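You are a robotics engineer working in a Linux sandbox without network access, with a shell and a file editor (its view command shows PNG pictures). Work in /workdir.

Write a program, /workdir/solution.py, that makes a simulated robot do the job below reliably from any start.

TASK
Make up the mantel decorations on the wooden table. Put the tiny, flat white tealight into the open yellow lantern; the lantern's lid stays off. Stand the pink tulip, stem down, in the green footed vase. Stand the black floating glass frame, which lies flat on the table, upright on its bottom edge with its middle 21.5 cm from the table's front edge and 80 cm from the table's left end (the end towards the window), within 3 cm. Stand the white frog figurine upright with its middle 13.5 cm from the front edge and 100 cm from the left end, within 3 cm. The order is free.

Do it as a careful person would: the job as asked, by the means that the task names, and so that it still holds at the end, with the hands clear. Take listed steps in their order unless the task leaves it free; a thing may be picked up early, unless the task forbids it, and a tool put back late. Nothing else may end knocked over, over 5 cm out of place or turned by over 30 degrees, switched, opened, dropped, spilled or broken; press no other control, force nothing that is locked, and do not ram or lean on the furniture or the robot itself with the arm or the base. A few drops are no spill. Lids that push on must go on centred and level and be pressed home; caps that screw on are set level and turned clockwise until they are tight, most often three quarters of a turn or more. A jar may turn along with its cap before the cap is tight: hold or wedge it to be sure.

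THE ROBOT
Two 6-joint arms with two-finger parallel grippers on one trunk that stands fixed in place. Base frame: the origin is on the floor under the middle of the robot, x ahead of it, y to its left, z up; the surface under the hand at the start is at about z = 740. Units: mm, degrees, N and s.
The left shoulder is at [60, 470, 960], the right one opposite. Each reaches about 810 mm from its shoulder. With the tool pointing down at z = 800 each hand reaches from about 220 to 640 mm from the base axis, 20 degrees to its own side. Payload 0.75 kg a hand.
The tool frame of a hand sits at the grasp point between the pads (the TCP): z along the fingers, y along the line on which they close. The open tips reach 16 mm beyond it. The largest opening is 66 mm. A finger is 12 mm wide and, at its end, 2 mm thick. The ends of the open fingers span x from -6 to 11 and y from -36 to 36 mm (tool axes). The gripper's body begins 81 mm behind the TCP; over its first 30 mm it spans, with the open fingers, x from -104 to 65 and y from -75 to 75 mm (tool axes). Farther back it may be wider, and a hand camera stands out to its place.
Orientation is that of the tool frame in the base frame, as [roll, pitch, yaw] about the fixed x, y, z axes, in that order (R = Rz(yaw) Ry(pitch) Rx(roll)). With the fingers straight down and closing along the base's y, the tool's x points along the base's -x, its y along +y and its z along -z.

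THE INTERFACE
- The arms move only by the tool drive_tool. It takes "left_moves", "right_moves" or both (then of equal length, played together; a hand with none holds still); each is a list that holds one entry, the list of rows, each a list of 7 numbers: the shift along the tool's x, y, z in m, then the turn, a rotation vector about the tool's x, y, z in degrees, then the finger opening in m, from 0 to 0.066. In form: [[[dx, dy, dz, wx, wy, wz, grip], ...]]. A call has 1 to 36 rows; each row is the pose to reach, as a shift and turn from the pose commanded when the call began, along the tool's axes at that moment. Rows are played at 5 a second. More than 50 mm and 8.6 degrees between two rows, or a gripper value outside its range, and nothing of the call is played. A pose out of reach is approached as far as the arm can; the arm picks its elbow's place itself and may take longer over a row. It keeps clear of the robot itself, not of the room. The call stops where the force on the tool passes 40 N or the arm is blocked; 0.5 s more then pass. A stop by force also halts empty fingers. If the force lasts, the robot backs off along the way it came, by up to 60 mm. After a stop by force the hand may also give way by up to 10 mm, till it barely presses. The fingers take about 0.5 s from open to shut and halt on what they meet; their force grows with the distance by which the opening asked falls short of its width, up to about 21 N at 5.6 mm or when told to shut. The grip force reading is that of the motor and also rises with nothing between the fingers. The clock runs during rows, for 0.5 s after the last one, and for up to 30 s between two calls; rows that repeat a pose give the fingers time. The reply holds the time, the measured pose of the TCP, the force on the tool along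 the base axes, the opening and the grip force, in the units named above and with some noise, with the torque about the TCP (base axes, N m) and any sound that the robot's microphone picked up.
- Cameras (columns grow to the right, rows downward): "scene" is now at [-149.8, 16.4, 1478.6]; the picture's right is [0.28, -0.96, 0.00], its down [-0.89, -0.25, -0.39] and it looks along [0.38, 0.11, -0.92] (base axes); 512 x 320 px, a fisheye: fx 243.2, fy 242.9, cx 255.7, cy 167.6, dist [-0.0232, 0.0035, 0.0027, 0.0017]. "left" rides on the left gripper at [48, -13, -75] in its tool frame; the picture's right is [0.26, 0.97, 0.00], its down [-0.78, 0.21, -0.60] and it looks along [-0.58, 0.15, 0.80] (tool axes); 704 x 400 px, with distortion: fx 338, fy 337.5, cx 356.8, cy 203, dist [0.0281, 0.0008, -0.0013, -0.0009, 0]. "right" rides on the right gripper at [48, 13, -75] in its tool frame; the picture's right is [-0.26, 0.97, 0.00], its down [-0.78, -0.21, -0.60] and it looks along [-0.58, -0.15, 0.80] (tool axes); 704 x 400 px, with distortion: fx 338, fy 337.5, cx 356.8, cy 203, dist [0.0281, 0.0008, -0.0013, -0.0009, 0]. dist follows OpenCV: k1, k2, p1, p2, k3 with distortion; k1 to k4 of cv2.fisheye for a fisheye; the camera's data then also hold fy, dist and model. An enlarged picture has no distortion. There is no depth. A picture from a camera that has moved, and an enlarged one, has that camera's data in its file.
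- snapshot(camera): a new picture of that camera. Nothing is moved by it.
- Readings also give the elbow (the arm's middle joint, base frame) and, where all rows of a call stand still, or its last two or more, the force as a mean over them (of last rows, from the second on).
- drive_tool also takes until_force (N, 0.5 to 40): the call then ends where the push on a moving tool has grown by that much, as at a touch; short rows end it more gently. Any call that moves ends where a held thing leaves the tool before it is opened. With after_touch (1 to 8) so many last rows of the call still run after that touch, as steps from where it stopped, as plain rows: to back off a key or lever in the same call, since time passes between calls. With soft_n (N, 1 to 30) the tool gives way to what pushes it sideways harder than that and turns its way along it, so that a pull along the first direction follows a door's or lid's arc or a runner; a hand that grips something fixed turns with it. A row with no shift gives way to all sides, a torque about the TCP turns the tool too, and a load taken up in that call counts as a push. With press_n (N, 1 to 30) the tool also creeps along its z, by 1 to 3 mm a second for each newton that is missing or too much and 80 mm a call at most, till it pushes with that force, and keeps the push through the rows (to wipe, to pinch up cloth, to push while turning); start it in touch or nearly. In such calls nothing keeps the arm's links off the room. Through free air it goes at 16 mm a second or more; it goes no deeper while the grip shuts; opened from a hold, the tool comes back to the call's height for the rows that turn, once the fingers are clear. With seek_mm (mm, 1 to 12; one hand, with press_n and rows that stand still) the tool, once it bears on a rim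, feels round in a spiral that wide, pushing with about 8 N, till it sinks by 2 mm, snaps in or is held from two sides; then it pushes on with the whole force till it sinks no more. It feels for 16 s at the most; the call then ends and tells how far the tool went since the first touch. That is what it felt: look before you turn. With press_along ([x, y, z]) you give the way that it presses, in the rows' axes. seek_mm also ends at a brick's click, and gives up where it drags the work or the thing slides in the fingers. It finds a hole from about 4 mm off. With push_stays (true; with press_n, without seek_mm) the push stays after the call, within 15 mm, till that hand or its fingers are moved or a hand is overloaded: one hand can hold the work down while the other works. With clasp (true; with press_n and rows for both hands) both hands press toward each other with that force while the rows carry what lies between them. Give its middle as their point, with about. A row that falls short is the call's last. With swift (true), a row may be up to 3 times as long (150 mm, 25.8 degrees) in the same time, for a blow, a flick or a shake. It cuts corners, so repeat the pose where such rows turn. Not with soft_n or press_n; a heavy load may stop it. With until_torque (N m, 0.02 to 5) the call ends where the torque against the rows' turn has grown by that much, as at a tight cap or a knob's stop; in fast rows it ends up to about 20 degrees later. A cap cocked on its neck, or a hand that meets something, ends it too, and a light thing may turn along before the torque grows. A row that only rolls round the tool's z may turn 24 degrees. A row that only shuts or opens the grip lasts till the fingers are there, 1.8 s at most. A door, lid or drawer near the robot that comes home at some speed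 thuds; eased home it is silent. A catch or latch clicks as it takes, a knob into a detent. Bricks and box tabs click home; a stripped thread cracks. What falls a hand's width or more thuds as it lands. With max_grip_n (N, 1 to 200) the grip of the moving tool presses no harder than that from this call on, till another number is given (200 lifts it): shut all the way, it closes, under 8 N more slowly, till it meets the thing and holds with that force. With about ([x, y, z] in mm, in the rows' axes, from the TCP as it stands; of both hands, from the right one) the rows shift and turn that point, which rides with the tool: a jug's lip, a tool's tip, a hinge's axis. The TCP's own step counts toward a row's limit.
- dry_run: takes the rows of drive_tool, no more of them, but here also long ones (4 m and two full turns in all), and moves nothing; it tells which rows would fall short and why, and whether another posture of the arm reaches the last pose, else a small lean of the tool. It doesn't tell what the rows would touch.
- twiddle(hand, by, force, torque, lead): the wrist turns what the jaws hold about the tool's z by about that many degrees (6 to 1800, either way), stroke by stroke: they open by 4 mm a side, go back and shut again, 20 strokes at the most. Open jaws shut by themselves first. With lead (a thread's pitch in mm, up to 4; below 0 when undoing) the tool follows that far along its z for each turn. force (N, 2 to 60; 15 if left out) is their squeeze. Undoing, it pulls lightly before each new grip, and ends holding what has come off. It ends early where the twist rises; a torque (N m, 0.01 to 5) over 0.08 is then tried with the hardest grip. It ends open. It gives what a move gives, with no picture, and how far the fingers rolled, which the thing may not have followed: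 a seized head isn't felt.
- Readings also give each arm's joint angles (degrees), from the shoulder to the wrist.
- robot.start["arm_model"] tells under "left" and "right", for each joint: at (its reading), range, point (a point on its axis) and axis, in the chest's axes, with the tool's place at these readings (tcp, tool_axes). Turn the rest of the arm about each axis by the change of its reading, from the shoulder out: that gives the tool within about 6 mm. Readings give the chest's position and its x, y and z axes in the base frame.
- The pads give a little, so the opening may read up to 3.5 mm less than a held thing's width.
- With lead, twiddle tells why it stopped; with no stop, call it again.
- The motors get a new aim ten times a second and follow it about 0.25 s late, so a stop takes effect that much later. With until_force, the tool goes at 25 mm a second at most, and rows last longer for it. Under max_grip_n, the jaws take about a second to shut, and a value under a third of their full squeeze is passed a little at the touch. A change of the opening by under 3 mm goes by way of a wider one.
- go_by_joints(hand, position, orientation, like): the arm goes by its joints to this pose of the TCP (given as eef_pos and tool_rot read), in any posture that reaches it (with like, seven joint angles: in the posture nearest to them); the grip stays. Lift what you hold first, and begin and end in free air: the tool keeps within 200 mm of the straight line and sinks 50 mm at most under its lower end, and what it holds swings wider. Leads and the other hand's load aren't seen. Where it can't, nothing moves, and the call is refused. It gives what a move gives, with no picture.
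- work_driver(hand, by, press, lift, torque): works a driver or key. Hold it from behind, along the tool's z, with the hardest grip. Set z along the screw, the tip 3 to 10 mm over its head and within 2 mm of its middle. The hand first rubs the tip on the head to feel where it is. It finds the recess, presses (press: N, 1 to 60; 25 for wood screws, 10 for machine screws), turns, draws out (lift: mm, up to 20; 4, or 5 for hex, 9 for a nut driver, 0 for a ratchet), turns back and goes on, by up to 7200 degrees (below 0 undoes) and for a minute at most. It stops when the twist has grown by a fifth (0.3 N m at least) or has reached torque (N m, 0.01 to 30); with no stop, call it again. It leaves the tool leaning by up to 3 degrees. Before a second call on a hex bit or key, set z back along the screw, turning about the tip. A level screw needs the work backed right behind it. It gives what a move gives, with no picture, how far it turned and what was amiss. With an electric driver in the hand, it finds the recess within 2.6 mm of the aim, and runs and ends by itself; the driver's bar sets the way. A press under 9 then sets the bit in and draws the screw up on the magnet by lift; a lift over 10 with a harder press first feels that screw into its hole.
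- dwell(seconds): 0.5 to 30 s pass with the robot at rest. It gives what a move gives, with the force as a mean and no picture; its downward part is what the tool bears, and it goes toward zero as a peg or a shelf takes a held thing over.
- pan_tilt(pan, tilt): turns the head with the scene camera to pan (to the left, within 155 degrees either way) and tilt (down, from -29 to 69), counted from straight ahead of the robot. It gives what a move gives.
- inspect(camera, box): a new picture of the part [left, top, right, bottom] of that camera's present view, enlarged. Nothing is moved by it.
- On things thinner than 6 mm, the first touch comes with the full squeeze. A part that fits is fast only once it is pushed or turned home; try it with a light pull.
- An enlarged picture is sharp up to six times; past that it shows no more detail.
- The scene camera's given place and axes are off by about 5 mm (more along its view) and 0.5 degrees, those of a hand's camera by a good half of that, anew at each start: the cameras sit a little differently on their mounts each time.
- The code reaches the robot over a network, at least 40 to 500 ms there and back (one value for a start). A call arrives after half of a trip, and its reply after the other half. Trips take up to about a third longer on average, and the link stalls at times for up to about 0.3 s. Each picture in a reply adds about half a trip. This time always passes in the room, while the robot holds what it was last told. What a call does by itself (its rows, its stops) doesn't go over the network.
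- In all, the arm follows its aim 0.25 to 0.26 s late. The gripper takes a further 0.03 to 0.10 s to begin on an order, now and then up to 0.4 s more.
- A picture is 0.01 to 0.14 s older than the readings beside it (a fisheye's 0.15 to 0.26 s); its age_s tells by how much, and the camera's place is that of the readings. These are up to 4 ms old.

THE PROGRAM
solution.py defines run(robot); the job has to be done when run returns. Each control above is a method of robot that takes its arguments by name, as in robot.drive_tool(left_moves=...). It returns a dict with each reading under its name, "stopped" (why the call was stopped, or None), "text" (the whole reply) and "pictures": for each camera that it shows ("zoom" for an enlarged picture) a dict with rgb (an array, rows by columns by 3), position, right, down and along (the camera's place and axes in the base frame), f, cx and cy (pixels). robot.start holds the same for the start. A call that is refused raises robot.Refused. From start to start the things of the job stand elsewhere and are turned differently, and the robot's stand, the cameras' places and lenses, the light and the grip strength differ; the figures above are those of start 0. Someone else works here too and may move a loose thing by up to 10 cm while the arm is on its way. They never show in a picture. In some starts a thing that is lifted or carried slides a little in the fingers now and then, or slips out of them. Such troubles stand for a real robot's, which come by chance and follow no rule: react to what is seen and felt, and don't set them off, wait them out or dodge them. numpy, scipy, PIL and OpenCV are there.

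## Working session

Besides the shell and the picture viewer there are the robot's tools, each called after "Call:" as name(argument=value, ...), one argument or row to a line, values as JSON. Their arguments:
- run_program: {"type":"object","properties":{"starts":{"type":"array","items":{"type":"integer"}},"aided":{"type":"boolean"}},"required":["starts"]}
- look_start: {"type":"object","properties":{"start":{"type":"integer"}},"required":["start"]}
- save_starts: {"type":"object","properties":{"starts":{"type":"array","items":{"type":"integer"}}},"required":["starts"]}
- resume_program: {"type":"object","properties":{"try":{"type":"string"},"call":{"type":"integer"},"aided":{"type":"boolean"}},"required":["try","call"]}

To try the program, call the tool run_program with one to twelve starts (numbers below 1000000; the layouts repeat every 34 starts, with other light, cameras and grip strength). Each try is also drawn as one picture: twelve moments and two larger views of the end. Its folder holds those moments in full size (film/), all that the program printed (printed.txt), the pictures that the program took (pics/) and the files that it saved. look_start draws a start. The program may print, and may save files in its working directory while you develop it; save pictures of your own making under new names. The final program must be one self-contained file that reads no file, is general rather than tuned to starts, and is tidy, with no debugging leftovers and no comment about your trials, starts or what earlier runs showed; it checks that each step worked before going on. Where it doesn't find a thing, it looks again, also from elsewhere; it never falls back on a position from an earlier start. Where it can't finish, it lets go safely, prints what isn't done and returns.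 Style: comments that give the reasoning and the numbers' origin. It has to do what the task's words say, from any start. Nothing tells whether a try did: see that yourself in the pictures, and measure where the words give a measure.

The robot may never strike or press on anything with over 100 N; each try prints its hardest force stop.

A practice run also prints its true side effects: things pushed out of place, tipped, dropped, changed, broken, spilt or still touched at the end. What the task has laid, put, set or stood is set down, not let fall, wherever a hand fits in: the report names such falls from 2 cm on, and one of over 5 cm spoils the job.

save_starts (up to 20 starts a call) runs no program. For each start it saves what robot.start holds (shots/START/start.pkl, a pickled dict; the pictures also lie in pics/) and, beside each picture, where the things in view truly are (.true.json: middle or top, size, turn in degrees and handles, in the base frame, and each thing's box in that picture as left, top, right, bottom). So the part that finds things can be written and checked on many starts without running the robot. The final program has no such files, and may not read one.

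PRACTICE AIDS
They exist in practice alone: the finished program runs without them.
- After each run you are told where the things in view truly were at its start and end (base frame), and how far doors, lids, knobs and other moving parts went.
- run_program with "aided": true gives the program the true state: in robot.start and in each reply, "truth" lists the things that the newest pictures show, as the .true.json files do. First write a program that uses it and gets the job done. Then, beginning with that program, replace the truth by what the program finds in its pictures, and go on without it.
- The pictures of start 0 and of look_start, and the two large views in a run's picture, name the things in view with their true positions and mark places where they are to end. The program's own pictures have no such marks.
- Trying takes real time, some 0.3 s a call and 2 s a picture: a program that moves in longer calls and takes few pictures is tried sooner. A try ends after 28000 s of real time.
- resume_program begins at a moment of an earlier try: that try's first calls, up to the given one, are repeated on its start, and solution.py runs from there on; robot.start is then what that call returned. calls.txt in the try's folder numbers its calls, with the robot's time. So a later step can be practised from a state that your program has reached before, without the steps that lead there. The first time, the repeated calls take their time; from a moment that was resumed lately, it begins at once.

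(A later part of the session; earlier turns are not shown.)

```bash
cd /workdir && cat src/a_core.py
```

```text
from contextlib import suppress
from itertools import product
from typing import NamedTuple

import cv2
import numpy as np
from scipy.optimize import least_squares, minimize
from scipy.spatial.transform import Rotation

TABLE_Z = 740.0                   # height of the table top, from the robot's description
UP = np.array([0.0, 0.0, 1.0])
DOWN = np.diag([-1.0, 1.0, -1.0])  # tool axes with the fingers down, closing along y
WIDE = 66.0                       # largest opening


class Trouble(Exception):
    """A step did not work out; the caller looks again and retries or gives up."""


# ---------------------------------------------------------------- geometry

def rot_x(deg):
    c, s = np.cos(np.radians(deg)), np.sin(np.radians(deg))
    return np.array([[1, 0, 0], [0, c, -s], [0, s, c]])


def rot_y(deg):
    c, s = np.cos(np.radians(deg)), np.sin(np.radians(deg))
    return np.array([[c, 0, s], [0, 1, 0], [-s, 0, c]])


def rot_z(deg):
    c, s = np.cos(np.radians(deg)), np.sin(np.radians(deg))
    return np.array([[c, -s, 0], [s, c, 0], [0, 0, 1]])


def turn(vector):
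    """Rotation matrix of a rotation vector in degrees."""
    return cv2.Rodrigues(np.radians(np.asarray(vector, float)))[0]


def turn_vector(matrix):
    return Rotation.from_matrix(matrix).as_rotvec(degrees=True)


def norm(v):
    return float(np.linalg.norm(v))


def unit(v):
    return np.asarray(v, float) / (norm(v) + 1e-12)


def heading(v):
    return float(np.degrees(np.arctan2(v[1], v[0])))


def wrap(deg, period=360.0):
    return (deg + period / 2) % period - period / 2


def angle_between(a, b):
    return float(np.degrees(np.arccos(np.clip(unit(a) @ unit(b), -1, 1))))


def at_height(xy, z):
    return np.array([xy[0], xy[1], z], float)


class Pose(NamedTuple):
    """A place, and axes as the columns of a matrix; a @ b is b given in a's frame."""

    position: np.ndarray
    axes: np.ndarray = np.eye(3)

    def __matmul__(self, other):
        return Pose(self.apply(other.position), self.axes @ other.axes)

    def apply(self, points):
        return np.asarray(points, float) @ self.axes.T + self.position

    def local(self, points):
        return (np.asarray(points, float) - self.position) @ self.axes

    def inverse(self):
        return Pose(self.local(np.zeros(3)), self.axes.T)

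    def shifted(self, shift):
        return Pose(self.position + np.asarray(shift, float), self.axes)

    def turned(self, matrix, about=None):
        about = self.position if about is None else about
        return Pose(about + matrix @ (self.position - about), matrix @ self.axes)


def lengths(vectors):
    return np.sqrt(np.einsum("ij,ij->i", vectors, vectors))


def to_segments(points, starts, ends):
    """For each segment (rows) and point: the distance, and how far along (0 to 1) the nearest spot is."""
    way = ends - starts
    span = (way ** 2).sum(1, keepdims=True) + 1e-9
    onto = way @ points.T - (way * starts).sum(1, keepdims=True)
    along = np.clip(onto / span, 0, 1)
    square = lengths(points) ** 2 - 2 * starts @ points.T + (starts ** 2).sum(1, keepdims=True)
    return np.sqrt(np.abs(square + along * (along * span - 2 * onto))), along


def to_box(points, low, high):
    return lengths(np.maximum(0, np.maximum(low - points, points - high)))


# -------------------------------------------------------------- kinematics

# Link lengths and joint ranges are those of robot.start["arm_model"], without its locked
# third joint. The left arm is the mirror image of the right one.
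UPPER_ARM = np.array([59.55, 0.0, 300.0])
FOREARM = 300.0
HAND = 199.7
JOINT_RANGE = np.array([[-175, 175], [-104, 70], [2, 178], [-175, 175], [-105, 126], [-175, 175.0]])
MIRROR = {"left": -1, "right": 1}
PARK = np.array([0.0, -45, 110, 0, 113, 0])  # hand high beside the head camera's view of the table


def shoulder(side):
    return np.array([60.0, -470.0 * MIRROR[side], 960.0])


def chain(side, q):
    """Elbow, wrist, TCP and tool axes at the six joint angles q."""
    s = MIRROR[side]
    axes = rot_z(s * q[0]) @ rot_y(q[1])
    elbow = shoulder(side) + axes @ UPPER_ARM
    axes = axes @ rot_y(q[2])
    wrist = elbow + axes[:, 2] * FOREARM
    axes = axes @ rot_z(s * q[3]) @ rot_y(q[4]) @ rot_z(s * q[5])
    return elbow, wrist, wrist + axes[:, 2] * HAND, axes


def forward(side, q):
    return chain(side, q)[2:]


def inverse(side, tcp, axes, like):
    """Joint angles (elbow up, wrist nearest to `like`) for a pose, or None.

    Seven degrees are kept from each stop, for the joints' zero errors and friction, and the
    elbow stays bent by 14 degrees, where the arm still follows a straight line well.
    """
    s = MIRROR[side]
    wrist = tcp - axes[:, 2] * HAND - shoulder(side)
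    upper = norm(UPPER_ARM)
    cosine = (wrist @ wrist - upper ** 2 - FOREARM ** 2) / (2 * upper * FOREARM)
    if not -1 < cosine < np.cos(np.radians(14)):
        return None
    bend = np.arccos(cosine)
    kink = np.degrees(np.arctan2(UPPER_ARM[0], UPPER_ARM[2]))
    lean = np.degrees(np.arctan2(np.hypot(wrist[0], wrist[1]), wrist[2])
                      - np.arctan2(FOREARM * np.sin(bend), upper + FOREARM * np.cos(bend)))
    m = (rot_z(heading(wrist)) @ rot_y(lean + np.degrees(bend))).T @ axes
    found = []
    for flip in (1, -1):
        q = np.array([s * heading(wrist), lean - kink, np.degrees(bend) + kink,
                      s * heading(flip * m[:2, 2]),
                      flip * np.degrees(np.arccos(np.clip(m[2, 2], -1, 1))),
                      s * heading([-flip * m[2, 0], flip * m[2, 1]])])
        if np.all(q > JOINT_RANGE[:, 0] + 7) and np.all(q < JOINT_RANGE[:, 1] - 7):
            found.append(q)
    return min(found, key=lambda q: np.abs(q - like).sum()) if found else None


def straight(side, q, tcp, axes, step=15.0):
    """Joint path along a straight line from the joint angles q to a pose, or None."""
    tcp0, axes0 = forward(side, q)
    swing = turn_vector(axes0.T @ axes)
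    count = int(max(norm(tcp - tcp0) / step, norm(swing) / 4)) + 1
    path = []
    for t in np.arange(1, count + 1) / count:
        nxt = inverse(side, tcp0 + t * (tcp - tcp0), axes0 @ turn(t * swing), q)
        if nxt is None or np.abs(nxt - q).max() > 25:   # out of reach, or the wrist would flip
            return None
        q = nxt
        path.append(q)
    return path


def joint_line(q0, q1, step=3.0):
    count = int(np.abs(q1 - q0).max() / step) + 1
    return [q0 + (q1 - q0) * t for t in np.arange(1, count + 1) / count]


def joint_lag(side, q):
    """Sag and friction of the soft joints in degrees: a joint rests at command + sag -+ friction.

    The figures were fitted to the readings after to-and-fro moves of each joint. Only the
    shoulder's depend much on posture, through the torque of the arm's weight (N m).
    """
    elbow, wrist, tcp, _ = chain(side, q)
    out = rot_z(MIRROR[side] * q[0])[:, 0]
    lever = (np.array([elbow, wrist, tcp]) - shoulder(side)) @ out / 1000
    torque = lever @ [8.2, 8.0, 3.5]
    sag = np.array([0, 0.2 + 0.155 * torque, 0.5, 0, 0, 0])
    friction = np.array([0.22, 0.52 + 0.095 * abs(torque), 0.48, 0.22, 0.3, 0.2])
    return sag, friction


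class Arm:
    """One arm, driven in true joint angles: the readings plus the calibrated zero errors."""

    def __init__(self, robot, side):
        self.robot, self.side = robot, side
        self.zero = np.zeros(6)    # true minus read joint angles
        self.mount = np.zeros(6)   # the hand camera's shift and turn on its mount, in tool axes
        self.drift = np.zeros(6)   # sag beyond joint_lag, learnt on the way; a load shows here
        self.grip = WIDE
        self.command = None        # the joint command that the next rows count from
        self.trail = []            # true joint angles passed since the last grasp
        self._read(robot.start)

    def _read(self, reply):
        self.read = np.delete(np.array(reply[self.side + "_joint angles"], float), 2)
        self.width = float(reply[self.side + "_width"])
        self.force = np.array(reply[self.side + "_wrist_force"], float)

    @property
    def q(self):
        return self.read + self.zero

    @property
    def tcp(self):
        return forward(self.side, self.q)[0]

    @property
    def pose(self):
        return Pose(*forward(self.side, self.q))

    def anchor(self, q=None):
        """Make the command known, at the start and after a stop, by sending the arm where it is.

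        With true joint angles q, the arm goes there by its joints instead.
        """
        read = self.read if q is None else q - self.zero
        self.command = read - joint_lag(self.side, read)[0] - self.drift
        tcp, axes = forward(self.side, self.command)
        try:
            self._read(self.robot.go_by_joints(
                hand=self.side, position=tcp.tolist(),
                orientation=Rotation.from_matrix(axes).as_euler("xyz", degrees=True).tolist(),
                like=np.insert(self.command, 2, 0).tolist()))
        except self.robot.Refused:
            pass   # the estimate is within the joints' friction, and `drift` takes up the rest

    def _play(self, commands):
        """Send joint commands as rows of drive_tool; return why it stopped early, or None."""
        aims, commands = [self.command, *commands], []
        for a, b in zip(aims, aims[1:]):   # a row may take 50 mm and 8.6 degrees
            step = Pose(*forward(self.side, a)).inverse() @ Pose(*forward(self.side, b))
            count = int(max(norm(step.position) / 42, norm(turn_vector(step.axes)) / 7.5)) + 1
            commands += [a + (b - a) * t for t in np.arange(1, count + 1) / count]
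        for first in range(0, len(commands), 36):
            part = commands[first:first + 36]
            tcp0, axes0 = forward(self.side, self.command)
            rows = []
            for q in part:
                tcp, axes = forward(self.side, q)
                rows.append([*(axes0.T @ (tcp - tcp0) / 1000).tolist(),
                             *turn_vector(axes0.T @ axes).tolist(), self.grip / 1000])
            try:
                reply = self.robot.drive_tool(**{self.side + "_moves": [rows]})
            except self.robot.Refused as refusal:
                raise Trouble(f"a move of the {self.side} arm was refused: {refusal}") from None
            self._read(reply)
            self.command = part[-1]
            if reply["stopped"]:
                self.anchor()
                return reply["stopped"]
        return None

    def follow(self, path, speed=150.0, learn=True):
        """Run through true joint angles at about `speed` mm/s, leading each joint by its lag."""
        knots = np.array([self.q, *path]) - self.zero
        poses = [forward(self.side, q) for q in knots]
        # A row lasts 0.2 s. Turns count 5 mm a degree, and 30 mm a row (so 6 degrees) leaves
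        # room under drive_tool's limits for the lead.
        spans = [max(norm(b[0] - a[0]), 5 * norm(turn_vector(a[1].T @ b[1])), 4 * np.abs(d).max(), 1e-6)
                 for a, b, d in zip(poses, poses[1:], np.diff(knots, axis=0))]
        length = np.r_[0, np.cumsum(spans)]
        stride = min(0.2 * speed, 30.0)
        marks = np.linspace(0, length[-1], int(length[-1] / stride) + 2)
        if length[-1] > 2 * stride > 20:   # ease in and out
            marks = np.sort(np.r_[marks, 0.3 * marks[1], marks[-1] - 0.3 * marks[1]])
        points = np.array([np.interp(marks, length, knots[:, j]) for j in range(6)]).T
        commands, way, held = [], np.zeros(6), points[0].copy()
        for q in points[1:]:
            moving = np.abs(q - held) > 0.08   # about one step of the joints' encoders
            way[moving] = np.sign(q - held)[moving]
            held[moving] = q[moving]
            sag, friction = joint_lag(self.side, q)
            commands.append(q - sag - self.drift + way * friction)
        stopped = self._play(commands + commands[-1:])
        if stopped:
            self.trail += path[:int(np.argmin([norm(q - self.q) for q in path]))]
            raise Trouble(f"the {self.side} arm was stopped: {stopped}")
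        self.trail += path
        miss = self.read - points[-1]
        if norm(self.tcp - forward(self.side, path[-1])[0]) > 22:   # twice the worst sag
            self.anchor()
            raise Trouble(f"the {self.side} arm fell short of its aim")
        if learn and np.abs(miss).max() < 3:   # more is no sag: a contact, or another posture
            self.drift = np.clip(self.drift + 0.6 * np.abs(way) * miss, -2, 2)

    def move(self, pose, speed=150.0, within=None, learn=True):
        """Go straight to a pose; with `within` (mm), correct until the TCP is that near."""
        for _ in range(3 if within else 1):
            if within and norm(self.tcp - pose.position) <= within:
                return
            path = straight(self.side, self.q, *pose)
            if path is None:
                raise Trouble(f"the {self.side} arm cannot reach {np.round(pose.position)}")
            self.follow(path, speed, learn)

    def lower(self, pose):
        """Go down to a pose, or till something in the way bears the hand.

        Friction can hold a loaded arm back by a centimetre, so the aim goes on in steps of 4 mm
        for as long as the TCP is too high and still follows. The soft arm gives 1 to 2 N a mm.
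        """
        height = np.inf
        for beyond in (0, 4, 8, 12):
            self.move(pose.shifted(-beyond * UP), 25, learn=False)
            if self.tcp[2] < pose.position[2] + 1.5 or self.tcp[2] > height - 1.2:
                return
            height = self.tcp[2]

    def relax(self):
        """Neither press nor bear a load any more, so that the hand stays put when it opens."""
        self.drift = np.zeros(6)
        self.follow([self.q], learn=False)

        """Tell the fingers an opening in mm; return the width they stop at."""
        self.grip = float(np.clip(opening, 0, WIDE))
        self._play([self.command] * 2)
        return self.width

    def rest(self, seconds=0.5):
        self._read(self.robot.dwell(seconds=seconds))


# ----------------------------------------------------------------- cameras

class View:
    """A picture with its camera's place; `axes` has the rows right, down and along."""

    def __init__(self, picture):
        self.rgb = np.asarray(picture["rgb"])
        self.position = np.array(picture["position"], float)
        self.axes = np.array([picture["right"], picture["down"], picture["along"]], float)
        self.focal = np.array([picture["f"], picture.get("fy", picture["f"])], float)
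        self.centre = np.array([picture["cx"], picture["cy"]], float)
        self.dist = picture.get("dist")
        self.fisheye = picture.get("model") == "fisheye"
        self.given = self.position, self.axes

    def _lens(self, xy):
        if self.dist is None:
            return xy
        k, r2 = self.dist, (xy ** 2).sum(1, keepdims=True)
        if self.fisheye:
            r = np.sqrt(r2) + 1e-9
            t = np.arctan(r)
            return xy / r * t * (1 + k[0] * t ** 2 + k[1] * t ** 4 + k[2] * t ** 6 + k[3] * t ** 8)
        skew = np.array([k[3], k[2]])
        return xy * (1 + k[0] * r2 + k[1] * r2 ** 2 + k[4] * r2 ** 3 + 2 * (xy @ skew)[:, None]) + r2 * skew

    def depth(self, points):
        return (np.atleast_2d(points) - self.position) @ self.axes[2]

    def pixels(self, points):
        local = (np.atleast_2d(points) - self.position) @ self.axes.T
        xy = np.clip(local[:, :2] / np.maximum(local[:, 2:], 1.0), -4, 4)
        return self._lens(xy) * self.focal + self.centre

    def rays(self, pixels):
        seen = (np.atleast_2d(pixels) - self.centre) / self.focal
        xy = seen.copy()
        for _ in range(6):
            xy += seen - self._lens(xy)
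        return np.c_[xy, np.ones(len(xy))] @ self.axes

    def on_level(self, pixels, z):
        return hit_level(self.position, self.rays(pixels), z)

    def shows(self, points, margin=2):
        uv = self.pixels(points)
        size = np.array(self.rgb.shape[1::-1])
        return np.all((uv >= margin) & (uv <= size - 1 - margin), axis=1) & (self.depth(points) > 10)


def hit_level(origin, rays, z):
    return origin + rays * ((z - origin[2]) / rays[:, 2])[:, None]


def sample(image, pixels):
    """Bilinear values of an image at pixels of shape (rows, columns, 2)."""
    return cv2.remap(image, pixels.astype(np.float32), None, cv2.INTER_LINEAR)


def place_hand_view(view, side, read, zero, mount):
    """True place and axes of a hand camera that was read at the joint angles `read`."""
    tcp0, axes0 = forward(side, read)
    tcp, axes = forward(side, read + zero)
    position, camera = view.given
    return (tcp + axes @ (axes0.T @ (position - tcp0) + mount[:3]),
            camera @ axes0 @ (axes @ turn(mount[3:])).T)


def place_head_view(view, error):
    position, camera = view.given
    return position + error[:3], camera @ turn(error[3:]).T


# The table map is a top view at 1 mm a pixel: rows along x, columns along y. It covers
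# all of the table that the hand cameras see.
MAP_ORIGIN = np.array([140.0, -950.0])
MAP_SHAPE = (720, 1900)


def top_view(view, origin=MAP_ORIGIN, shape=MAP_SHAPE, z=TABLE_Z):
    """The picture projected on a level plane, and where that is valid."""
    grid = np.mgrid[:shape[0], :shape[1]].reshape(2, -1).T + origin
    points = np.c_[grid, np.full(len(grid), z)]
    uv = view.pixels(points)
    valid = np.all((uv >= 2) & (uv <= np.array(view.rgb.shape[1::-1]) - 3), axis=1)
    return sample(view.rgb, uv.reshape(*shape, 2)), valid.reshape(shape)


def mosaic(tiles):
    """Head pictures joined on the table map, as one view straight down; black where none shows."""
    image = np.zeros((*MAP_SHAPE, 3), np.uint8)
    for tile in tiles:
        part, inside = top_view(tile)
        image[inside] = np.maximum(part[inside], 1)
    position = np.mean([tile.position for tile in tiles], axis=0)
    cy, cx = position[:2] - MAP_ORIGIN
    return View({"rgb": image, "position": position, "right": (0, 1, 0), "down": (1, 0, 0), "along": -UP,
                 "f": position[2] - TABLE_Z, "cx": cx, "cy": cy})


def grain(image, valid):
    """Fine detail at even contrast, so that two cameras' pictures of the wood compare."""
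    weight = valid.astype(np.float32)
    grey = np.log(image.astype(np.float32).mean(2) + 8) * weight
    fine, coarse = (cv2.GaussianBlur(grey, (0, 0), s) / (cv2.GaussianBlur(weight, (0, 0), s) + 1e-4)
                    for s in (0.9, 4))
    detail = (fine - coarse) * weight
    return detail / np.sqrt(cv2.GaussianBlur(detail ** 2, (0, 0), 6) + 0.008 ** 2)


def match_grain(view, table_grain, search, tolerance):
    """Pairs of table points, as a hand view and as the map place them; None if too few agree.

    Things that stand up from the table do not fit the plane's homography and drop out.
    """
    half = 16
    middle = view.on_level(view.centre, TABLE_Z)[0, :2] * 0.6 + view.position[:2] * 0.4
    low = np.clip(np.round(middle - MAP_ORIGIN - 380), 0, np.array(MAP_SHAPE) - 100).astype(int)
    shape = tuple(np.minimum(760, np.array(MAP_SHAPE) - low))
    image, valid = top_view(view, MAP_ORIGIN + low, shape)
    lit = image.max(2) > 0.45 * np.median(image[valid].max(1)) if valid.any() else valid
    valid &= cv2.erode(lit.astype(np.uint8), np.ones((7, 7))) > 0   # leaves out the black fingers
    own = grain(image, valid)
    filled = cv2.blur(valid.astype(np.float32), (2 * half + 1,) * 2)
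    pairs = []
    for i in range(half, shape[0] - half, 20):
        for j in range(half, shape[1] - half, 20):
            if filled[i, j] < 0.9:
                continue
            a, b = np.maximum(low + [i, j] - half - search, 0)
            c, d = low + [i, j] + half + search + 1
            score = cv2.matchTemplate(table_grain[a:c, b:d], own[i - half:i + half + 1, j - half:j + half + 1],
                                      cv2.TM_CCOEFF_NORMED)
            _, best, _, (v, u) = cv2.minMaxLoc(score)
            if best > 0.45 and 0 < u < score.shape[0] - 1 and 0 < v < score.shape[1] - 1:
                peak = [0.5 * (lo - hi) / (lo - 2 * best + hi - 1e-9)
                        for lo, hi in ((score[u - 1, v], score[u + 1, v]), (score[u, v - 1], score[u, v + 1]))]
                pairs.append([low[0] + i, low[1] + j, a + u + half + peak[0], b + v + half + peak[1]])
    if len(pairs) < 25:
        return None
    pairs = np.array(pairs).reshape(-1, 2, 2) + MAP_ORIGIN
    agree = cv2.findHomography(pairs[:, 0], pairs[:, 1], cv2.RANSAC, tolerance, maxIters=4000)[1]
    if agree is None or agree.sum() < 25:
        return None
    pairs = pairs[agree.ravel() > 0]
    return np.concatenate([pairs, np.full((len(pairs), 2, 1), TABLE_Z)], axis=2)


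class Eyes:
    """The three cameras, calibrated against each other and the arms on the table's wood grain.

    The hands lie degrees from where they are read, mostly through zero errors of the joints.
    A patch of grain seen by a hand camera and by the head camera must be one point of the
    table; from some hundred such points come the zero errors and the cameras' mounting errors.
    """

    def __init__(self, robot, arms):
        self.robot, self.arms = robot, arms
        self.error = np.zeros(6)   # the head camera's shift and turn, in base axes
        self.sightings = []
        robot.pan_tilt(pan=0, tilt=52)   # centres the table's front half; the head then stays put
        self.whole = View(robot.snapshot(camera="scene")["pictures"]["scene"])

    def _enlarge(self, camera, whole, points, least):
        """An enlarged picture round some points, of a box that is at least 2 x `least` pixels wide."""
        uv = whole.pixels(points)
        size = np.array(whole.rgb.shape[1::-1])
        half = min(max(least, np.ptp(uv, axis=0).max() / 2 + 4), size.min() / 2 - 1)
        middle = np.clip((uv.min(0) + uv.max(0)) / 2, half, size - half)
        box = [int(v) for v in (*(middle - half), *(middle + half))]
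        return View(self.robot.inspect(camera=camera, box=box)["pictures"]["zoom"])

    def zoom(self, points, least=50):
        """An enlarged head picture; 2 x 50 pixels give five times, which is 0.7 mm a pixel."""
        view = self._enlarge("scene", self.whole, points, least)
        view.position, view.axes = place_head_view(view, self.error)
        return view

    def hand(self, arm, points=None):
        """A hand camera's picture, or an enlarged one round some points."""
        def placed(view):
            view.position, view.axes = place_hand_view(view, arm.side, arm.read, arm.zero, arm.mount)
            return view

        view = placed(View(self.robot.snapshot(camera=arm.side)["pictures"][arm.side]))
        return view if points is None else placed(self._enlarge(arm.side, view, points, 50))

    def survey(self):
        """Enlarged pictures of the whole table, and the map of its grain as the head is read."""
        self.tiles = [self.zoom([260, -800, TABLE_Z])] + self.scan()
        rgb = mosaic(self.tiles).rgb
        self.grain = grain(rgb, rgb.max(2) > 0)

    def scan(self):
        """Two rows of enlarged pictures along the table; each covers some 40 cm."""
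        return [self.zoom([x, y, TABLE_Z]) for x in (660, 340) for y in (-520, 680, -220, 380, 80)]

    def sight(self, arm, view):
        """Match a hand view with the map and keep 50 of the pairs for the calibration."""
        probe = View.__new__(View)
        probe.__dict__.update(view.__dict__)
        # Six degrees are 50 mm on the table from the hands' height: search wide, then narrow.
        for search, tolerance in ((64, 4.0), (12, 2.0), (4, 1.5)):
            pairs = match_grain(probe, self.grain, search, tolerance)
            if pairs is None:
                return False
            position, axes = probe.position, probe.axes
            rays = (pairs[:, 0] - position) @ axes.T

            def misfit(x):
                seen = hit_level(position + x[:3], rays @ axes @ turn(x[3:]).T, TABLE_Z)
                return np.r_[(seen - pairs[:, 1])[:, :2].ravel(), x / 20]

            x = least_squares(misfit, np.zeros(6), loss="soft_l1").x
            probe.position, probe.axes = position + x[:3], axes @ turn(x[3:]).T
        keep = np.linspace(0, len(pairs) - 1, min(50, len(pairs))).astype(int)
        self.sightings.append((arm, arm.read.copy(), view, rays[keep], pairs[keep, 1] - self.whole.given[0]))
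        return True

    def calibrate(self):
        """Fit all errors to the sightings; return the misfit on the table in mm (rms).

        The spreads are the description's: head 5 mm and 0.5 degrees, hand cameras half of that,
        joints some degrees. Each sighting also gets 0.15 degrees of play in every joint.
        """
        sides = list(self.arms)
        spread = np.r_[5, 5, 7, [0.5] * 3, ([1, 1, 1, 2.5, 2.5, 2.5] + [2.5] * 3 + [0.25] * 3) * 2,
                       [0.15] * 6 * len(self.sightings)]
        x = np.zeros(len(spread))
        x[:30] = np.r_[self.error, np.concatenate([np.r_[self.arms[s].zero, self.arms[s].mount] for s in sides])]

        def misfit(sighting, v):
            arm, read, view, rays, head_rays = sighting
            position, axes = place_hand_view(view, arm.side, read, v[6:12] + v[18:], v[12:18])
            by_head = hit_level(self.whole.given[0] + v[:3], head_rays @ turn(v[3:6]).T, TABLE_Z)
            return (hit_level(position, rays @ axes, TABLE_Z) - by_head)[:, :2].ravel()

        for _ in range(5):   # Gauss-Newton; a match is good to 0.5 mm, stray ones are played down
            normal, slope, errors = np.diag(spread ** -2.0), x / spread ** 2, []
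            for n, sighting in enumerate(self.sightings):
                own = 6 + 12 * sides.index(sighting[0].side)
                used = np.r_[0:6, own:own + 12, 30 + 6 * n:36 + 6 * n]
                e = misfit(sighting, x[used])
                jacobian = np.array([misfit(sighting, x[used] + d) - e for d in np.eye(24) * 0.01]).T / 0.01
                weight = 4 / (1 + (e / max(0.7, 2 * np.median(np.abs(e)))) ** 2)
                normal[np.ix_(used, used)] += jacobian.T @ (jacobian * weight[:, None])
                slope[used] += jacobian.T @ (e * weight)
                errors.append(e)
            x -= np.linalg.solve(normal, slope)
        self.error = x[:6]
        for n, side in enumerate(sides):
            self.arms[side].zero, self.arms[side].mount = np.split(x[6 + 12 * n:18 + 12 * n], 2)
        for view in (self.whole, *self.tiles):
            view.position, view.axes = place_head_view(view, self.error)
        return float(np.sqrt(np.mean(np.concatenate(errors) ** 2)))


# Poses for the calibration: TCP, the fingers' lean from straight down (a rotation vector) and the
# turn about them. They vary every joint, and keep the hand 6 cm above the lantern (z = 955).
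SIGHTS = {
    "left": [((330, 480, 1060), (0, 0, 0), 0), ((260, 420, 1040), (0, 25, 0), -70),
             ((400, 300, 1040), (25, 0, 0), 60), ((400, 60, 1050), (-20, -15, 0), -30),
             ((330, 120, 1040), (0, 10, 0), -130), ((330, 330, 1060), (-30, 0, 0), 30),
             ((300, 300, 1040), (0, -30, 0), 150)],
    "right": [((300, -480, 1000), (0, 0, 0), 0), ((260, -420, 960), (0, 25, 0), 70),
              ((380, -330, 1000), (-25, 0, 0), -60), ((400, -120, 1030), (20, -15, 0), 30),
              ((330, -160, 1020), (0, 10, 0), 130), ((330, -330, 1000), (30, 0, 0), -30),
              ((300, -300, 1000), (0, -30, 0), -150)],
}
```

```bash
cd /workdir && cat src/b_shapes.py src/d_room.py
```

```text
# ------------------------------------------------------------------ shapes

def spread_on_sphere(count):
    """Evenly spread unit vectors (a Fibonacci spiral), 3 % long so that their hull fits the ball."""
    z = 1 - (2 * np.arange(count) + 1) / count
    around = np.arange(count) * np.pi * (3 - np.sqrt(5))
    return 1.03 * np.c_[np.sqrt(1 - z ** 2) * np.cos(around), np.sqrt(1 - z ** 2) * np.sin(around), z]


SPHERE = spread_on_sphere(40)
CIRCLE = np.array([rot_z(a)[:, 0] for a in range(0, 360, 10)])


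def box(x, y, z):
    """The eight corners of a box with these ranges."""
    return np.array([[a, b, c] for a in x for b in y for c in z], float)


def skin(corners, spacing):
    """Points about `spacing` apart on the faces of a solid whose corners are ordered as in box."""
    grid = corners.reshape(2, 2, 2, 3)
    for axis in range(3):
        near, far = grid.take([0], axis), grid.take([1], axis)
        count = int(np.linalg.norm(far - near, axis=-1).max() / spacing) + 2
        grid = np.concatenate([near + t * (far - near) for t in np.linspace(0, 1, count)], axis)
    outer = np.ones(grid.shape[:3], bool)
    outer[1:-1, 1:-1, 1:-1] = False
    return grid[outer]


class Shape:
    """A thing's form in its own axes: convex parts, each a colour (or None) and corner points.

    `rests` are its poses on a level surface at the origin. `girth` is half its usual thickness.
    """

    is_round = False
    pointer = (1, 0, 0)   # a direction that lies about level in every rest, and so tells the turn

    def __init__(self, parts, rests, girth):
        self.parts, self.rests, self.girth = parts, rests, girth
        self.points = np.concatenate([points for _, points in parts])
        self.reach = lengths(self.points).max()
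        self.colours = sorted({colour for colour, _ in parts if colour})
        # About 120 probes inside the coloured parts, shared out by size, serve the coarse search.
        rng = np.random.default_rng(0)
        sizes = np.array([np.sort(np.ptp(p, axis=0))[1:].prod() * bool(c) for c, p in parts])
        self.probes = []
        for (colour, points), count in zip(parts, np.ceil(120 * sizes / sizes.sum()).astype(int)):
            a, b = rng.choice(points, (2, count))
            inner = 0.85 * (a + rng.random((count, 1)) * (b - a)) + 0.15 * points.mean(0)
            self.probes += [(colour, point) for point in inner]


class Turned(Shape):
    """A shell that is round about z, from its outline of (radius, height) and its wall thickness."""

    is_round = True

    def __init__(self, colour, outline, wall=0.0, bare=0):
        """The first `bare` stretches of the outline do not have the colour."""
        self.outline, self.wall = np.array(outline, float), wall
        self.radius, self.height = self.outline.max(0)
        rings = [CIRCLE * r + UP * z for r, z in self.outline]
        parts = [(colour if n >= bare else None, np.r_[a, b]) for n, (a, b) in enumerate(zip(rings, rings[1:]))]
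        super().__init__(parts, [Pose(np.zeros(3))], self.radius)

    def distance(self, points):
        flat = np.c_[np.hypot(points[:, 0], points[:, 1]), points[:, 2]]
        inside = flat[:, 0] < np.interp(flat[:, 1], self.outline[:, 1], self.outline[:, 0])
        return to_segments(flat, self.outline[:-1], self.outline[1:])[0].min(0) - self.wall * inside


class Limbs(Shape):
    """Chains of balls (x, y, z, radius), each chain with a colour and a flattening along z."""

    def __init__(self, chains, rests, girth):
        links = [(colour, flat, a, b) for colour, flat, balls in chains for a, b in zip(balls, balls[1:])]
        self.starts, self.ends = (np.array([link[n] for link in links], float) for n in (2, 3))
        super().__init__([(colour, np.concatenate([SPHERE * [1, 1, flat] * r + centre for *centre, r in pair]))
                          for colour, flat, *pair in links], rests, girth)

    def distance(self, points):
        gap, along = to_segments(points, self.starts[:, :3], self.ends[:, :3])
        return (gap - self.starts[:, 3:] - along * (self.ends - self.starts)[:, 3:]).min(0)


class PictureFrame(Shape):
    """x runs across, y to the top edge and z out of the face; the origin is the middle."""

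    HALF = np.array([83.5, 114.0, 15.5])
    RAIL = 17.0
    GLASS = 1.5   # the front pane's face
    FLAT = Pose(UP * HALF[2], rot_z(-90))
    STANDING = Pose(UP * HALF[1], rot_y(-90) @ rot_z(-90))

    def __init__(self):
        x, y, z = self.HALF
        rails = [box((s * x, s * (x - self.RAIL)), (-y, y), (-z, z)) for s in (1, -1)]
        rails += [box((-x, x), (s * y, s * (y - self.RAIL)), (-z, z)) for s in (1, -1)]
        # The photo's green field lies below its sky: that tells the bottom edge from the top.
        super().__init__([("black", skin(rail, 32)) for rail in rails]
                         + [("green", box((-48, 48), (-45, 5), (0, 1))), (None, box((-x, x), (-y, y), (0, 1)))],
                         [self.FLAT, self.STANDING], 40)

    def distance(self, points):
        return to_box(points, -self.HALF, self.HALF)


# All sizes are in mm, measured on the things themselves in calibrated pictures.
LANTERN = Turned("yellow", [(52, 0), (55.5, 6), (56, 215)], wall=6)
LID = Turned("yellow", [(57, 0), (57, 10), (44, 36), (15, 55), (15, 80), (0, 96)])
VASE = Turned("green", [(42, 0), (42, 10), (32, 25), (44, 50), (53, 80), (49, 110), (33, 140), (29, 155),
                        (35, 176)], wall=4)
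VASE_FLOOR = 25.0   # inside, above the table
TEALIGHT = Turned("white", [(19, 0), (19, 14), (0, 14)], bare=1)   # the metal cup mirrors the wood
FRAME = PictureFrame()

# The origin is the middle of the bloom, and x runs from the stem to it. Lying on its bloom and
# the stem's end, the tulip slopes by 3 degrees; it may lie rolled by any angle.
STEM_END = np.array([-236.0, 2.0, 0.0])
STEM = [(-234, 2, 0, 2.7), (-196, -3.5, 0, 2.7), (-156, -7, 0, 2.7), (-120, -7.7, 0, 2.7), (-80, -5, 0, 2.7),
        (-24, 0.5, 0, 2.7)]
BARE_STEM = np.array([(x, np.interp(x, *np.array(STEM).T[:2]), 0) for x in range(-230, -135, 6)])
PETALS = ("pink", 1, [(-14, 0.5, 0, 10), (-3, 0, 0, 15), (14, 0, 0, 13.5)])
BLOOM = Limbs([PETALS], [], 15)
TULIP = Limbs([("green", 1, STEM),
               ("green", 0.25, [(-132, -10, 0, 1), (-84, -15, 0, 7), (-35, -22.5, 0, 1)]),
               ("green", 0.25, [(-110, -4, 0, 1), (-72, 6, 0, 6), (-35, 21, 0, 1)]),
               PETALS],
              [Pose(UP * 15, rot_y(-3) @ rot_x(roll)) for roll in (0, 90, 180)], 15)
TULIP.probes = Limbs([("green", 1, STEM), PETALS], [], 15).probes   # the leaves may stand on edge
TULIP.pointer = BARE_STEM.mean(0)

# The origin is on the table under the middle of the frog, which looks along -x. It sits so far
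# back that a tilt of 6 degrees tips it over. Lying, it rolls on its round body by up to 30 degrees.
FROG_HEAD = np.array([4.0, 15.0, 80.0])
FROG_LEG = [(-19, 47, 12), (-28, -16, 7)]   # the knee and the ankle of the folded leg
FROG_BELLY = np.array([1.0, 12.0, 32.0])
FROG = Limbs([("white", 1, [(*FROG_BELLY, 28), (6, 16, 53, 20), (4, 16, 83, 18), (-4, 5, 86, 10)]),
              ("white", 1, [(-1, 24, 97, 6), (9, 7, 98, 6)]),
              ("white", 1, [(8, 27, 55, 11), (6, 35, 31, 12)]),
              ("white", 1, [(-8, 21, 17, 16), (-17, 52, 13, 11), (-27, 27, 10, 8), (-28, -20, 7, 7)]),
              ("white", 1, [(8, 0, 16, 12), (11, -26, 15, 10), (11, -53, 8, 7), (8, -49, 65, 6), (23, -49, 69, 4)]),
              ("white", 1, [(8, -2, 52, 8), (13, -42, 42, 6)])],
             [Pose(np.zeros(3))] + [Pose(UP * 29, rot_y(tilt) @ rot_z(roll)) @ Pose(-FROG_BELLY)
                                    for tilt, roll in ((92, 0), (97, -28), (-105, 0))], 45)
FROG.pointer = (0, 1, 0)

# A finger's sections as (z, inner face, outer face, half width), the faces counted from the
# half opening; then the gripper's rail, hand camera, side block, motor and wrist. Tool axes.
FINGER_SECTIONS = [(16, 0, 2, 5), (0, 0.5, 8, 10), (-20, 2.5, 17, 17), (-48, 6, 27, 28), (-78, 7, 27, 21)]
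FINGER = [np.concatenate([box((-w, w), (inner, outer), [z]) for z, inner, outer, w in pair])
          for pair in zip(FINGER_SECTIONS, FINGER_SECTIONS[1:])]
GRIPPER = [box((-22, 17), (-76, 76), (-100, -75)), box((17, 62), (-24, 24), (-100, -70)),
           box((-112, -60), (-22, 22), (-135, -95)), box((-60, 15), (-22, 22), (-135, -95)),
           box((-35, 35), (-35, 35), (-215, -135))]
HAND_CAMERA = np.array([48.0, 0.0, -75.0])
FINGERTIP = 16.0     # beyond the TCP
LINK_RADIUS = 38.0   # of the forearm and the upper arm
TABLE_TOP = skin(box((300, 800), (-950, 650), (TABLE_Z, TABLE_Z)), 100)   # roughly, for any stand of the robot
PLATE = np.array([(-200.0, -610, 600), (178, 610, 830)])   # the robot's base plate, in the base frame

# The back of the table belongs to other things, which the cameras do not follow. These boxes
# keep the hands off them: (mm from the front edge), (mm from the left end), height.
KEEP_OUT = [((294, 900), (450, 508), 88),       # cream candle
            ((315, 900), (330, 490), 122),      # green candle, and both flames
            ((305, 900), (0, 260), 160),        # clock
            ((362, 900), (1055, 1120), 235),    # wooden frame, which stands at a slant
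            ((350, 900), (1120, 1180), 235),
            ((338, 900), (1180, 1245), 235),
            ((270, 900), (1280, 1800), 40),     # sponge
            ((410, 900), (1480, 1800), 150),    # printer
            ((480, 900), (0, 1800), 250),       # bottle and photo stand
            ((600, 900), (0, 1800), 1500),      # shelf
            ((-600, 900), (-600, -200), 1500)]  # wall with the window
KEEP_OUT_CORNERS = [np.array([depth, from_left, (-100, height)], float).T for depth, from_left, height in KEEP_OUT]


def both_fingers(points, opening):
    one = points + [0, opening / 2, 0]
    return [one, one * [1, -1, 1]]


def arm_parts(arm, fingers_only=False):
    """The convex parts of an arm as it stands, in the base frame."""
    elbow, wrist, tcp, axes = chain(arm.side, arm.q)
    tool = Pose(tcp, axes)
    parts = [tool.apply(finger) for part in FINGER for finger in both_fingers(part, arm.width)]
    if not fingers_only:
        joints = [SPHERE * (LINK_RADIUS + 8) + joint for joint in (shoulder(arm.side), elbow, wrist)]
        parts += [tool.apply(part) for part in GRIPPER] + [np.r_[a, b] for a, b in zip(joints, joints[1:])]
    return parts


# ---------------------------------------------------------------- planning

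ROOMY = 18.0      # a gap that needs no bettering: the hand strays by a few mm when it goes slowly
TIGHT = 3.0       # the least gap that is accepted
OPEN_AIR = 45.0   # from this gap on, the hand may swing and go fast
STEP = 16.0       # between the poses of a way that are checked
FINGER_SKIN = np.unique(np.concatenate([skin(part, 11) for part in FINGER]).round(), axis=0)
GRIPPER_SKIN = np.concatenate([skin(part, 18) for part in GRIPPER])


class Way(NamedTuple):
    """A way between a pose of the tool and open air."""

    pose: Pose
    path: list   # joint angles, from the pose outwards in steps of STEP
    gap: float
    merit: float


class Mover:
    """Plans for one arm, with its fingers at an opening and perhaps a load held with some grasp."""

    def __init__(self, scene, side, opening, spared=(), load=None, grasp=None):
        """Fingers and load may touch the table; the `spared` things too, but only the load if there is one."""
        self.scene, self.side, self.spared, self.load = scene, side, spared, load
        self.body = np.concatenate([GRIPPER_SKIN, *both_fingers(FINGER_SKIN, opening)])
        self.first_free = 10 + len(self.body) if load else 0   # of the points in `gaps`
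        if load:   # where it touches something already, the points next to those keep it from going on
            points = load.shape.points[::3]
            clear = scene.room(load.pose.apply(points), load) > TIGHT + 2
            self.body = np.concatenate([self.body, grasp.local(points[clear])])

    def gaps(self, q):
        """The least distances (mm, up to 60) of arm and load: to what they must not touch, and to all."""
        elbow, wrist, tcp, axes = chain(self.side, q)
        links = elbow + np.outer(np.arange(10) / 9, wrist - elbow)
        points = np.concatenate([links, Pose(tcp, axes).apply(self.body)])
        radii = np.r_[[LINK_RADIUS] * 10, np.zeros(len(self.body))]
        heights = points[:, 2] - radii - TABLE_Z
        hard, soft = [60.0, heights[:10 + len(GRIPPER_SKIN)].min()], [heights.min()]
        for thing in self.scene.known():
            near = np.flatnonzero(lengths(points - thing.pose.position) - radii < thing.shape.reach + 60)
            if len(near) and thing is not self.load:
                gap = thing.shape.distance(thing.pose.local(points[near])) - radii[near]
                soft.append(gap.min())
                hard.append(gap[near < self.first_free].min(initial=60) if thing in self.spared else gap.min())
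        on_table = self.scene.table.local(points) * [1, -1, 1]
        extent = np.array([(min(column) - 100, max(column) + 100) for column in on_table[::8].T.tolist()]).T
        for low, high in KEEP_OUT_CORNERS:
            if np.all(low < extent[1]) and np.all(high > extent[0]):
                hard.append((to_box(on_table, low, high) - radii).min())
        # The robot itself: upper arm, forearm, both pedestals and the head's mast. Its own
        # parts move together, so half the gap will do.
        posts = np.array([shoulder("left"), shoulder("right"), (-170, 0, 1500)])
        gap = to_segments(points[10:][self.body[:, 2] > -135][::2], np.array([elbow, elbow, *posts]),
                          np.array([shoulder(self.side), wrist, *posts * [1, 1, 0]]))[0]
        hard.append(2 * (gap.min(1) - [60, 40, 90, 90, 90]).min())
        # The robot guards its plate by its readings, which are up to 10 mm off there.
        hard.append((to_box(points, *PLATE) - radii).min() - 10)
        return min(hard), min(hard + soft)

    def out_from(self, q, direction):
        """The way from the joint angles q towards open air, as far as the arm reaches.

        Fingers that straddle a thing, or point down, first draw back along themselves.
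        """
        start = pose = Pose(*forward(self.side, q))
        drawing = start.axes[2, 2] < -0.7 or self.spared and not self.load
        path, gap, free = [q], 60.0, self.gaps(q)[1]
        while free < OPEN_AIR and len(path) < 28:
            pose = backed_off(pose, STEP) if drawing and len(path) == 1 else pose.shifted(direction * STEP)
            step = straight(self.side, path[-1], *pose)
            if step is None:
                break
            path.append(step[-1])
            here, free = self.gaps(step[-1])
            gap = min(gap, here)
        return Way(start, path, gap, min(gap, ROOMY) - (OPEN_AIR - min(free, OPEN_AIR)) / 3)

    def best_out(self, q, directions=None, enough=ROOMY):
        """Of the ways out, the best: upwards, back along the fingers, or up and towards the robot."""
        tcp, axes = forward(self.side, q)
        homewards = unit((shoulder(self.side) - tcp) * [1, 1, 0])
        best = None
        for direction in directions or (UP, -axes[:, 2], unit(UP - [0.3, 0, 0]), unit(UP + 0.4 * homewards)):
            way = self.out_from(q, direction)
            if best is None or way.merit > best.merit + 0.5:
                best = way
            if best.merit >= enough - 0.5:
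                break
        return best

    def best_way(self, options, directions=None):
        """The best way to any of the (tool pose, cost in mm of gap) on offer; None if all are too tight."""
        ranked = []
        for pose, cost in options:
            q = inverse(self.side, *pose, PARK)
            if q is not None:
                gap = min(self.gaps(q)[0], ROOMY)
                if gap >= TIGHT:
                    ranked.append((gap, cost + posture_cost(q), q))
        best = None
        for gap, cost, q in sorted(ranked, key=lambda entry: entry[1] - entry[0]):
            if best is not None and gap - cost <= best.merit:
                break
            way = self.best_out(q, directions, gap)
            way = way._replace(gap=min(way.gap, gap), merit=min(way.merit, gap) - cost)
            if way.gap >= TIGHT and (best is None or way.merit > best.merit):
                best = way
        return best

    def trace(self, q, poses):
        """The joint path from q straight through some tool poses, and its least gap; or None."""
        path = [q]
        for pose in poses:
            step = straight(self.side, path[-1], *pose)
            if step is None:
                return None
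            path += step
        return path, min(self.gaps(q)[0] for q in path[1:])

    def route(self, start, goal):
        """A joint path through open air: direct, with the arm raised, or by a detour."""
        need = min(28.0, self.gaps(start)[1] - 2, self.gaps(goal)[1] - 2)
        rng = np.random.default_rng(0)
        lift = np.array([0, -1.0, 0, 0, 0, 0])   # at the shoulder: up and back
        detours = [[start + a * lift, goal + b * lift] for a, b in
                   ((0, 0), (10, 0), (0, 10), (10, 10), (25, 10), (10, 25), (25, 25))]
        detours += [[start + a * lift, PARK, goal + a * lift] for a in (0, 10, 25)]
        detours += [[start + a * lift, (start + goal) / 2 + 15 * lift + rng.normal(0, 25, 6), goal + b * lift]
                    for a, b in rng.choice([0, 10, 25], (200, 2))]
        for detour in detours:
            stops = [start, *np.clip(detour, JOINT_RANGE[:, 0] + 5, JOINT_RANGE[:, 1] - 5), goal]
            path = [q for a, b in zip(stops, stops[1:]) for q in joint_line(a, b, 2.0)]
            if all(self.gaps(q)[1] >= need for q in path[4::5] + path):
                return path
        raise Trouble(f"the {self.side} arm finds no free route")


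def backed_off(pose, distance):
    return pose.shifted(-distance * pose.axes[:, 2])


def posture_cost(q):
    """In mm of gap: for a twisted wrist, a joint near its stop, and a straight elbow or wrist."""
    to_stop = np.minimum(q - JOINT_RANGE[:, 0], JOINT_RANGE[:, 1] - q).min()
    return (0.012 * np.abs(q[3:] - [0, 50, 0]).sum() + 0.5 * max(0, 14 - to_stop)
            + 0.2 * max(0, 55 - q[2]) + 0.3 * max(0, 20 - abs(q[4])))
```

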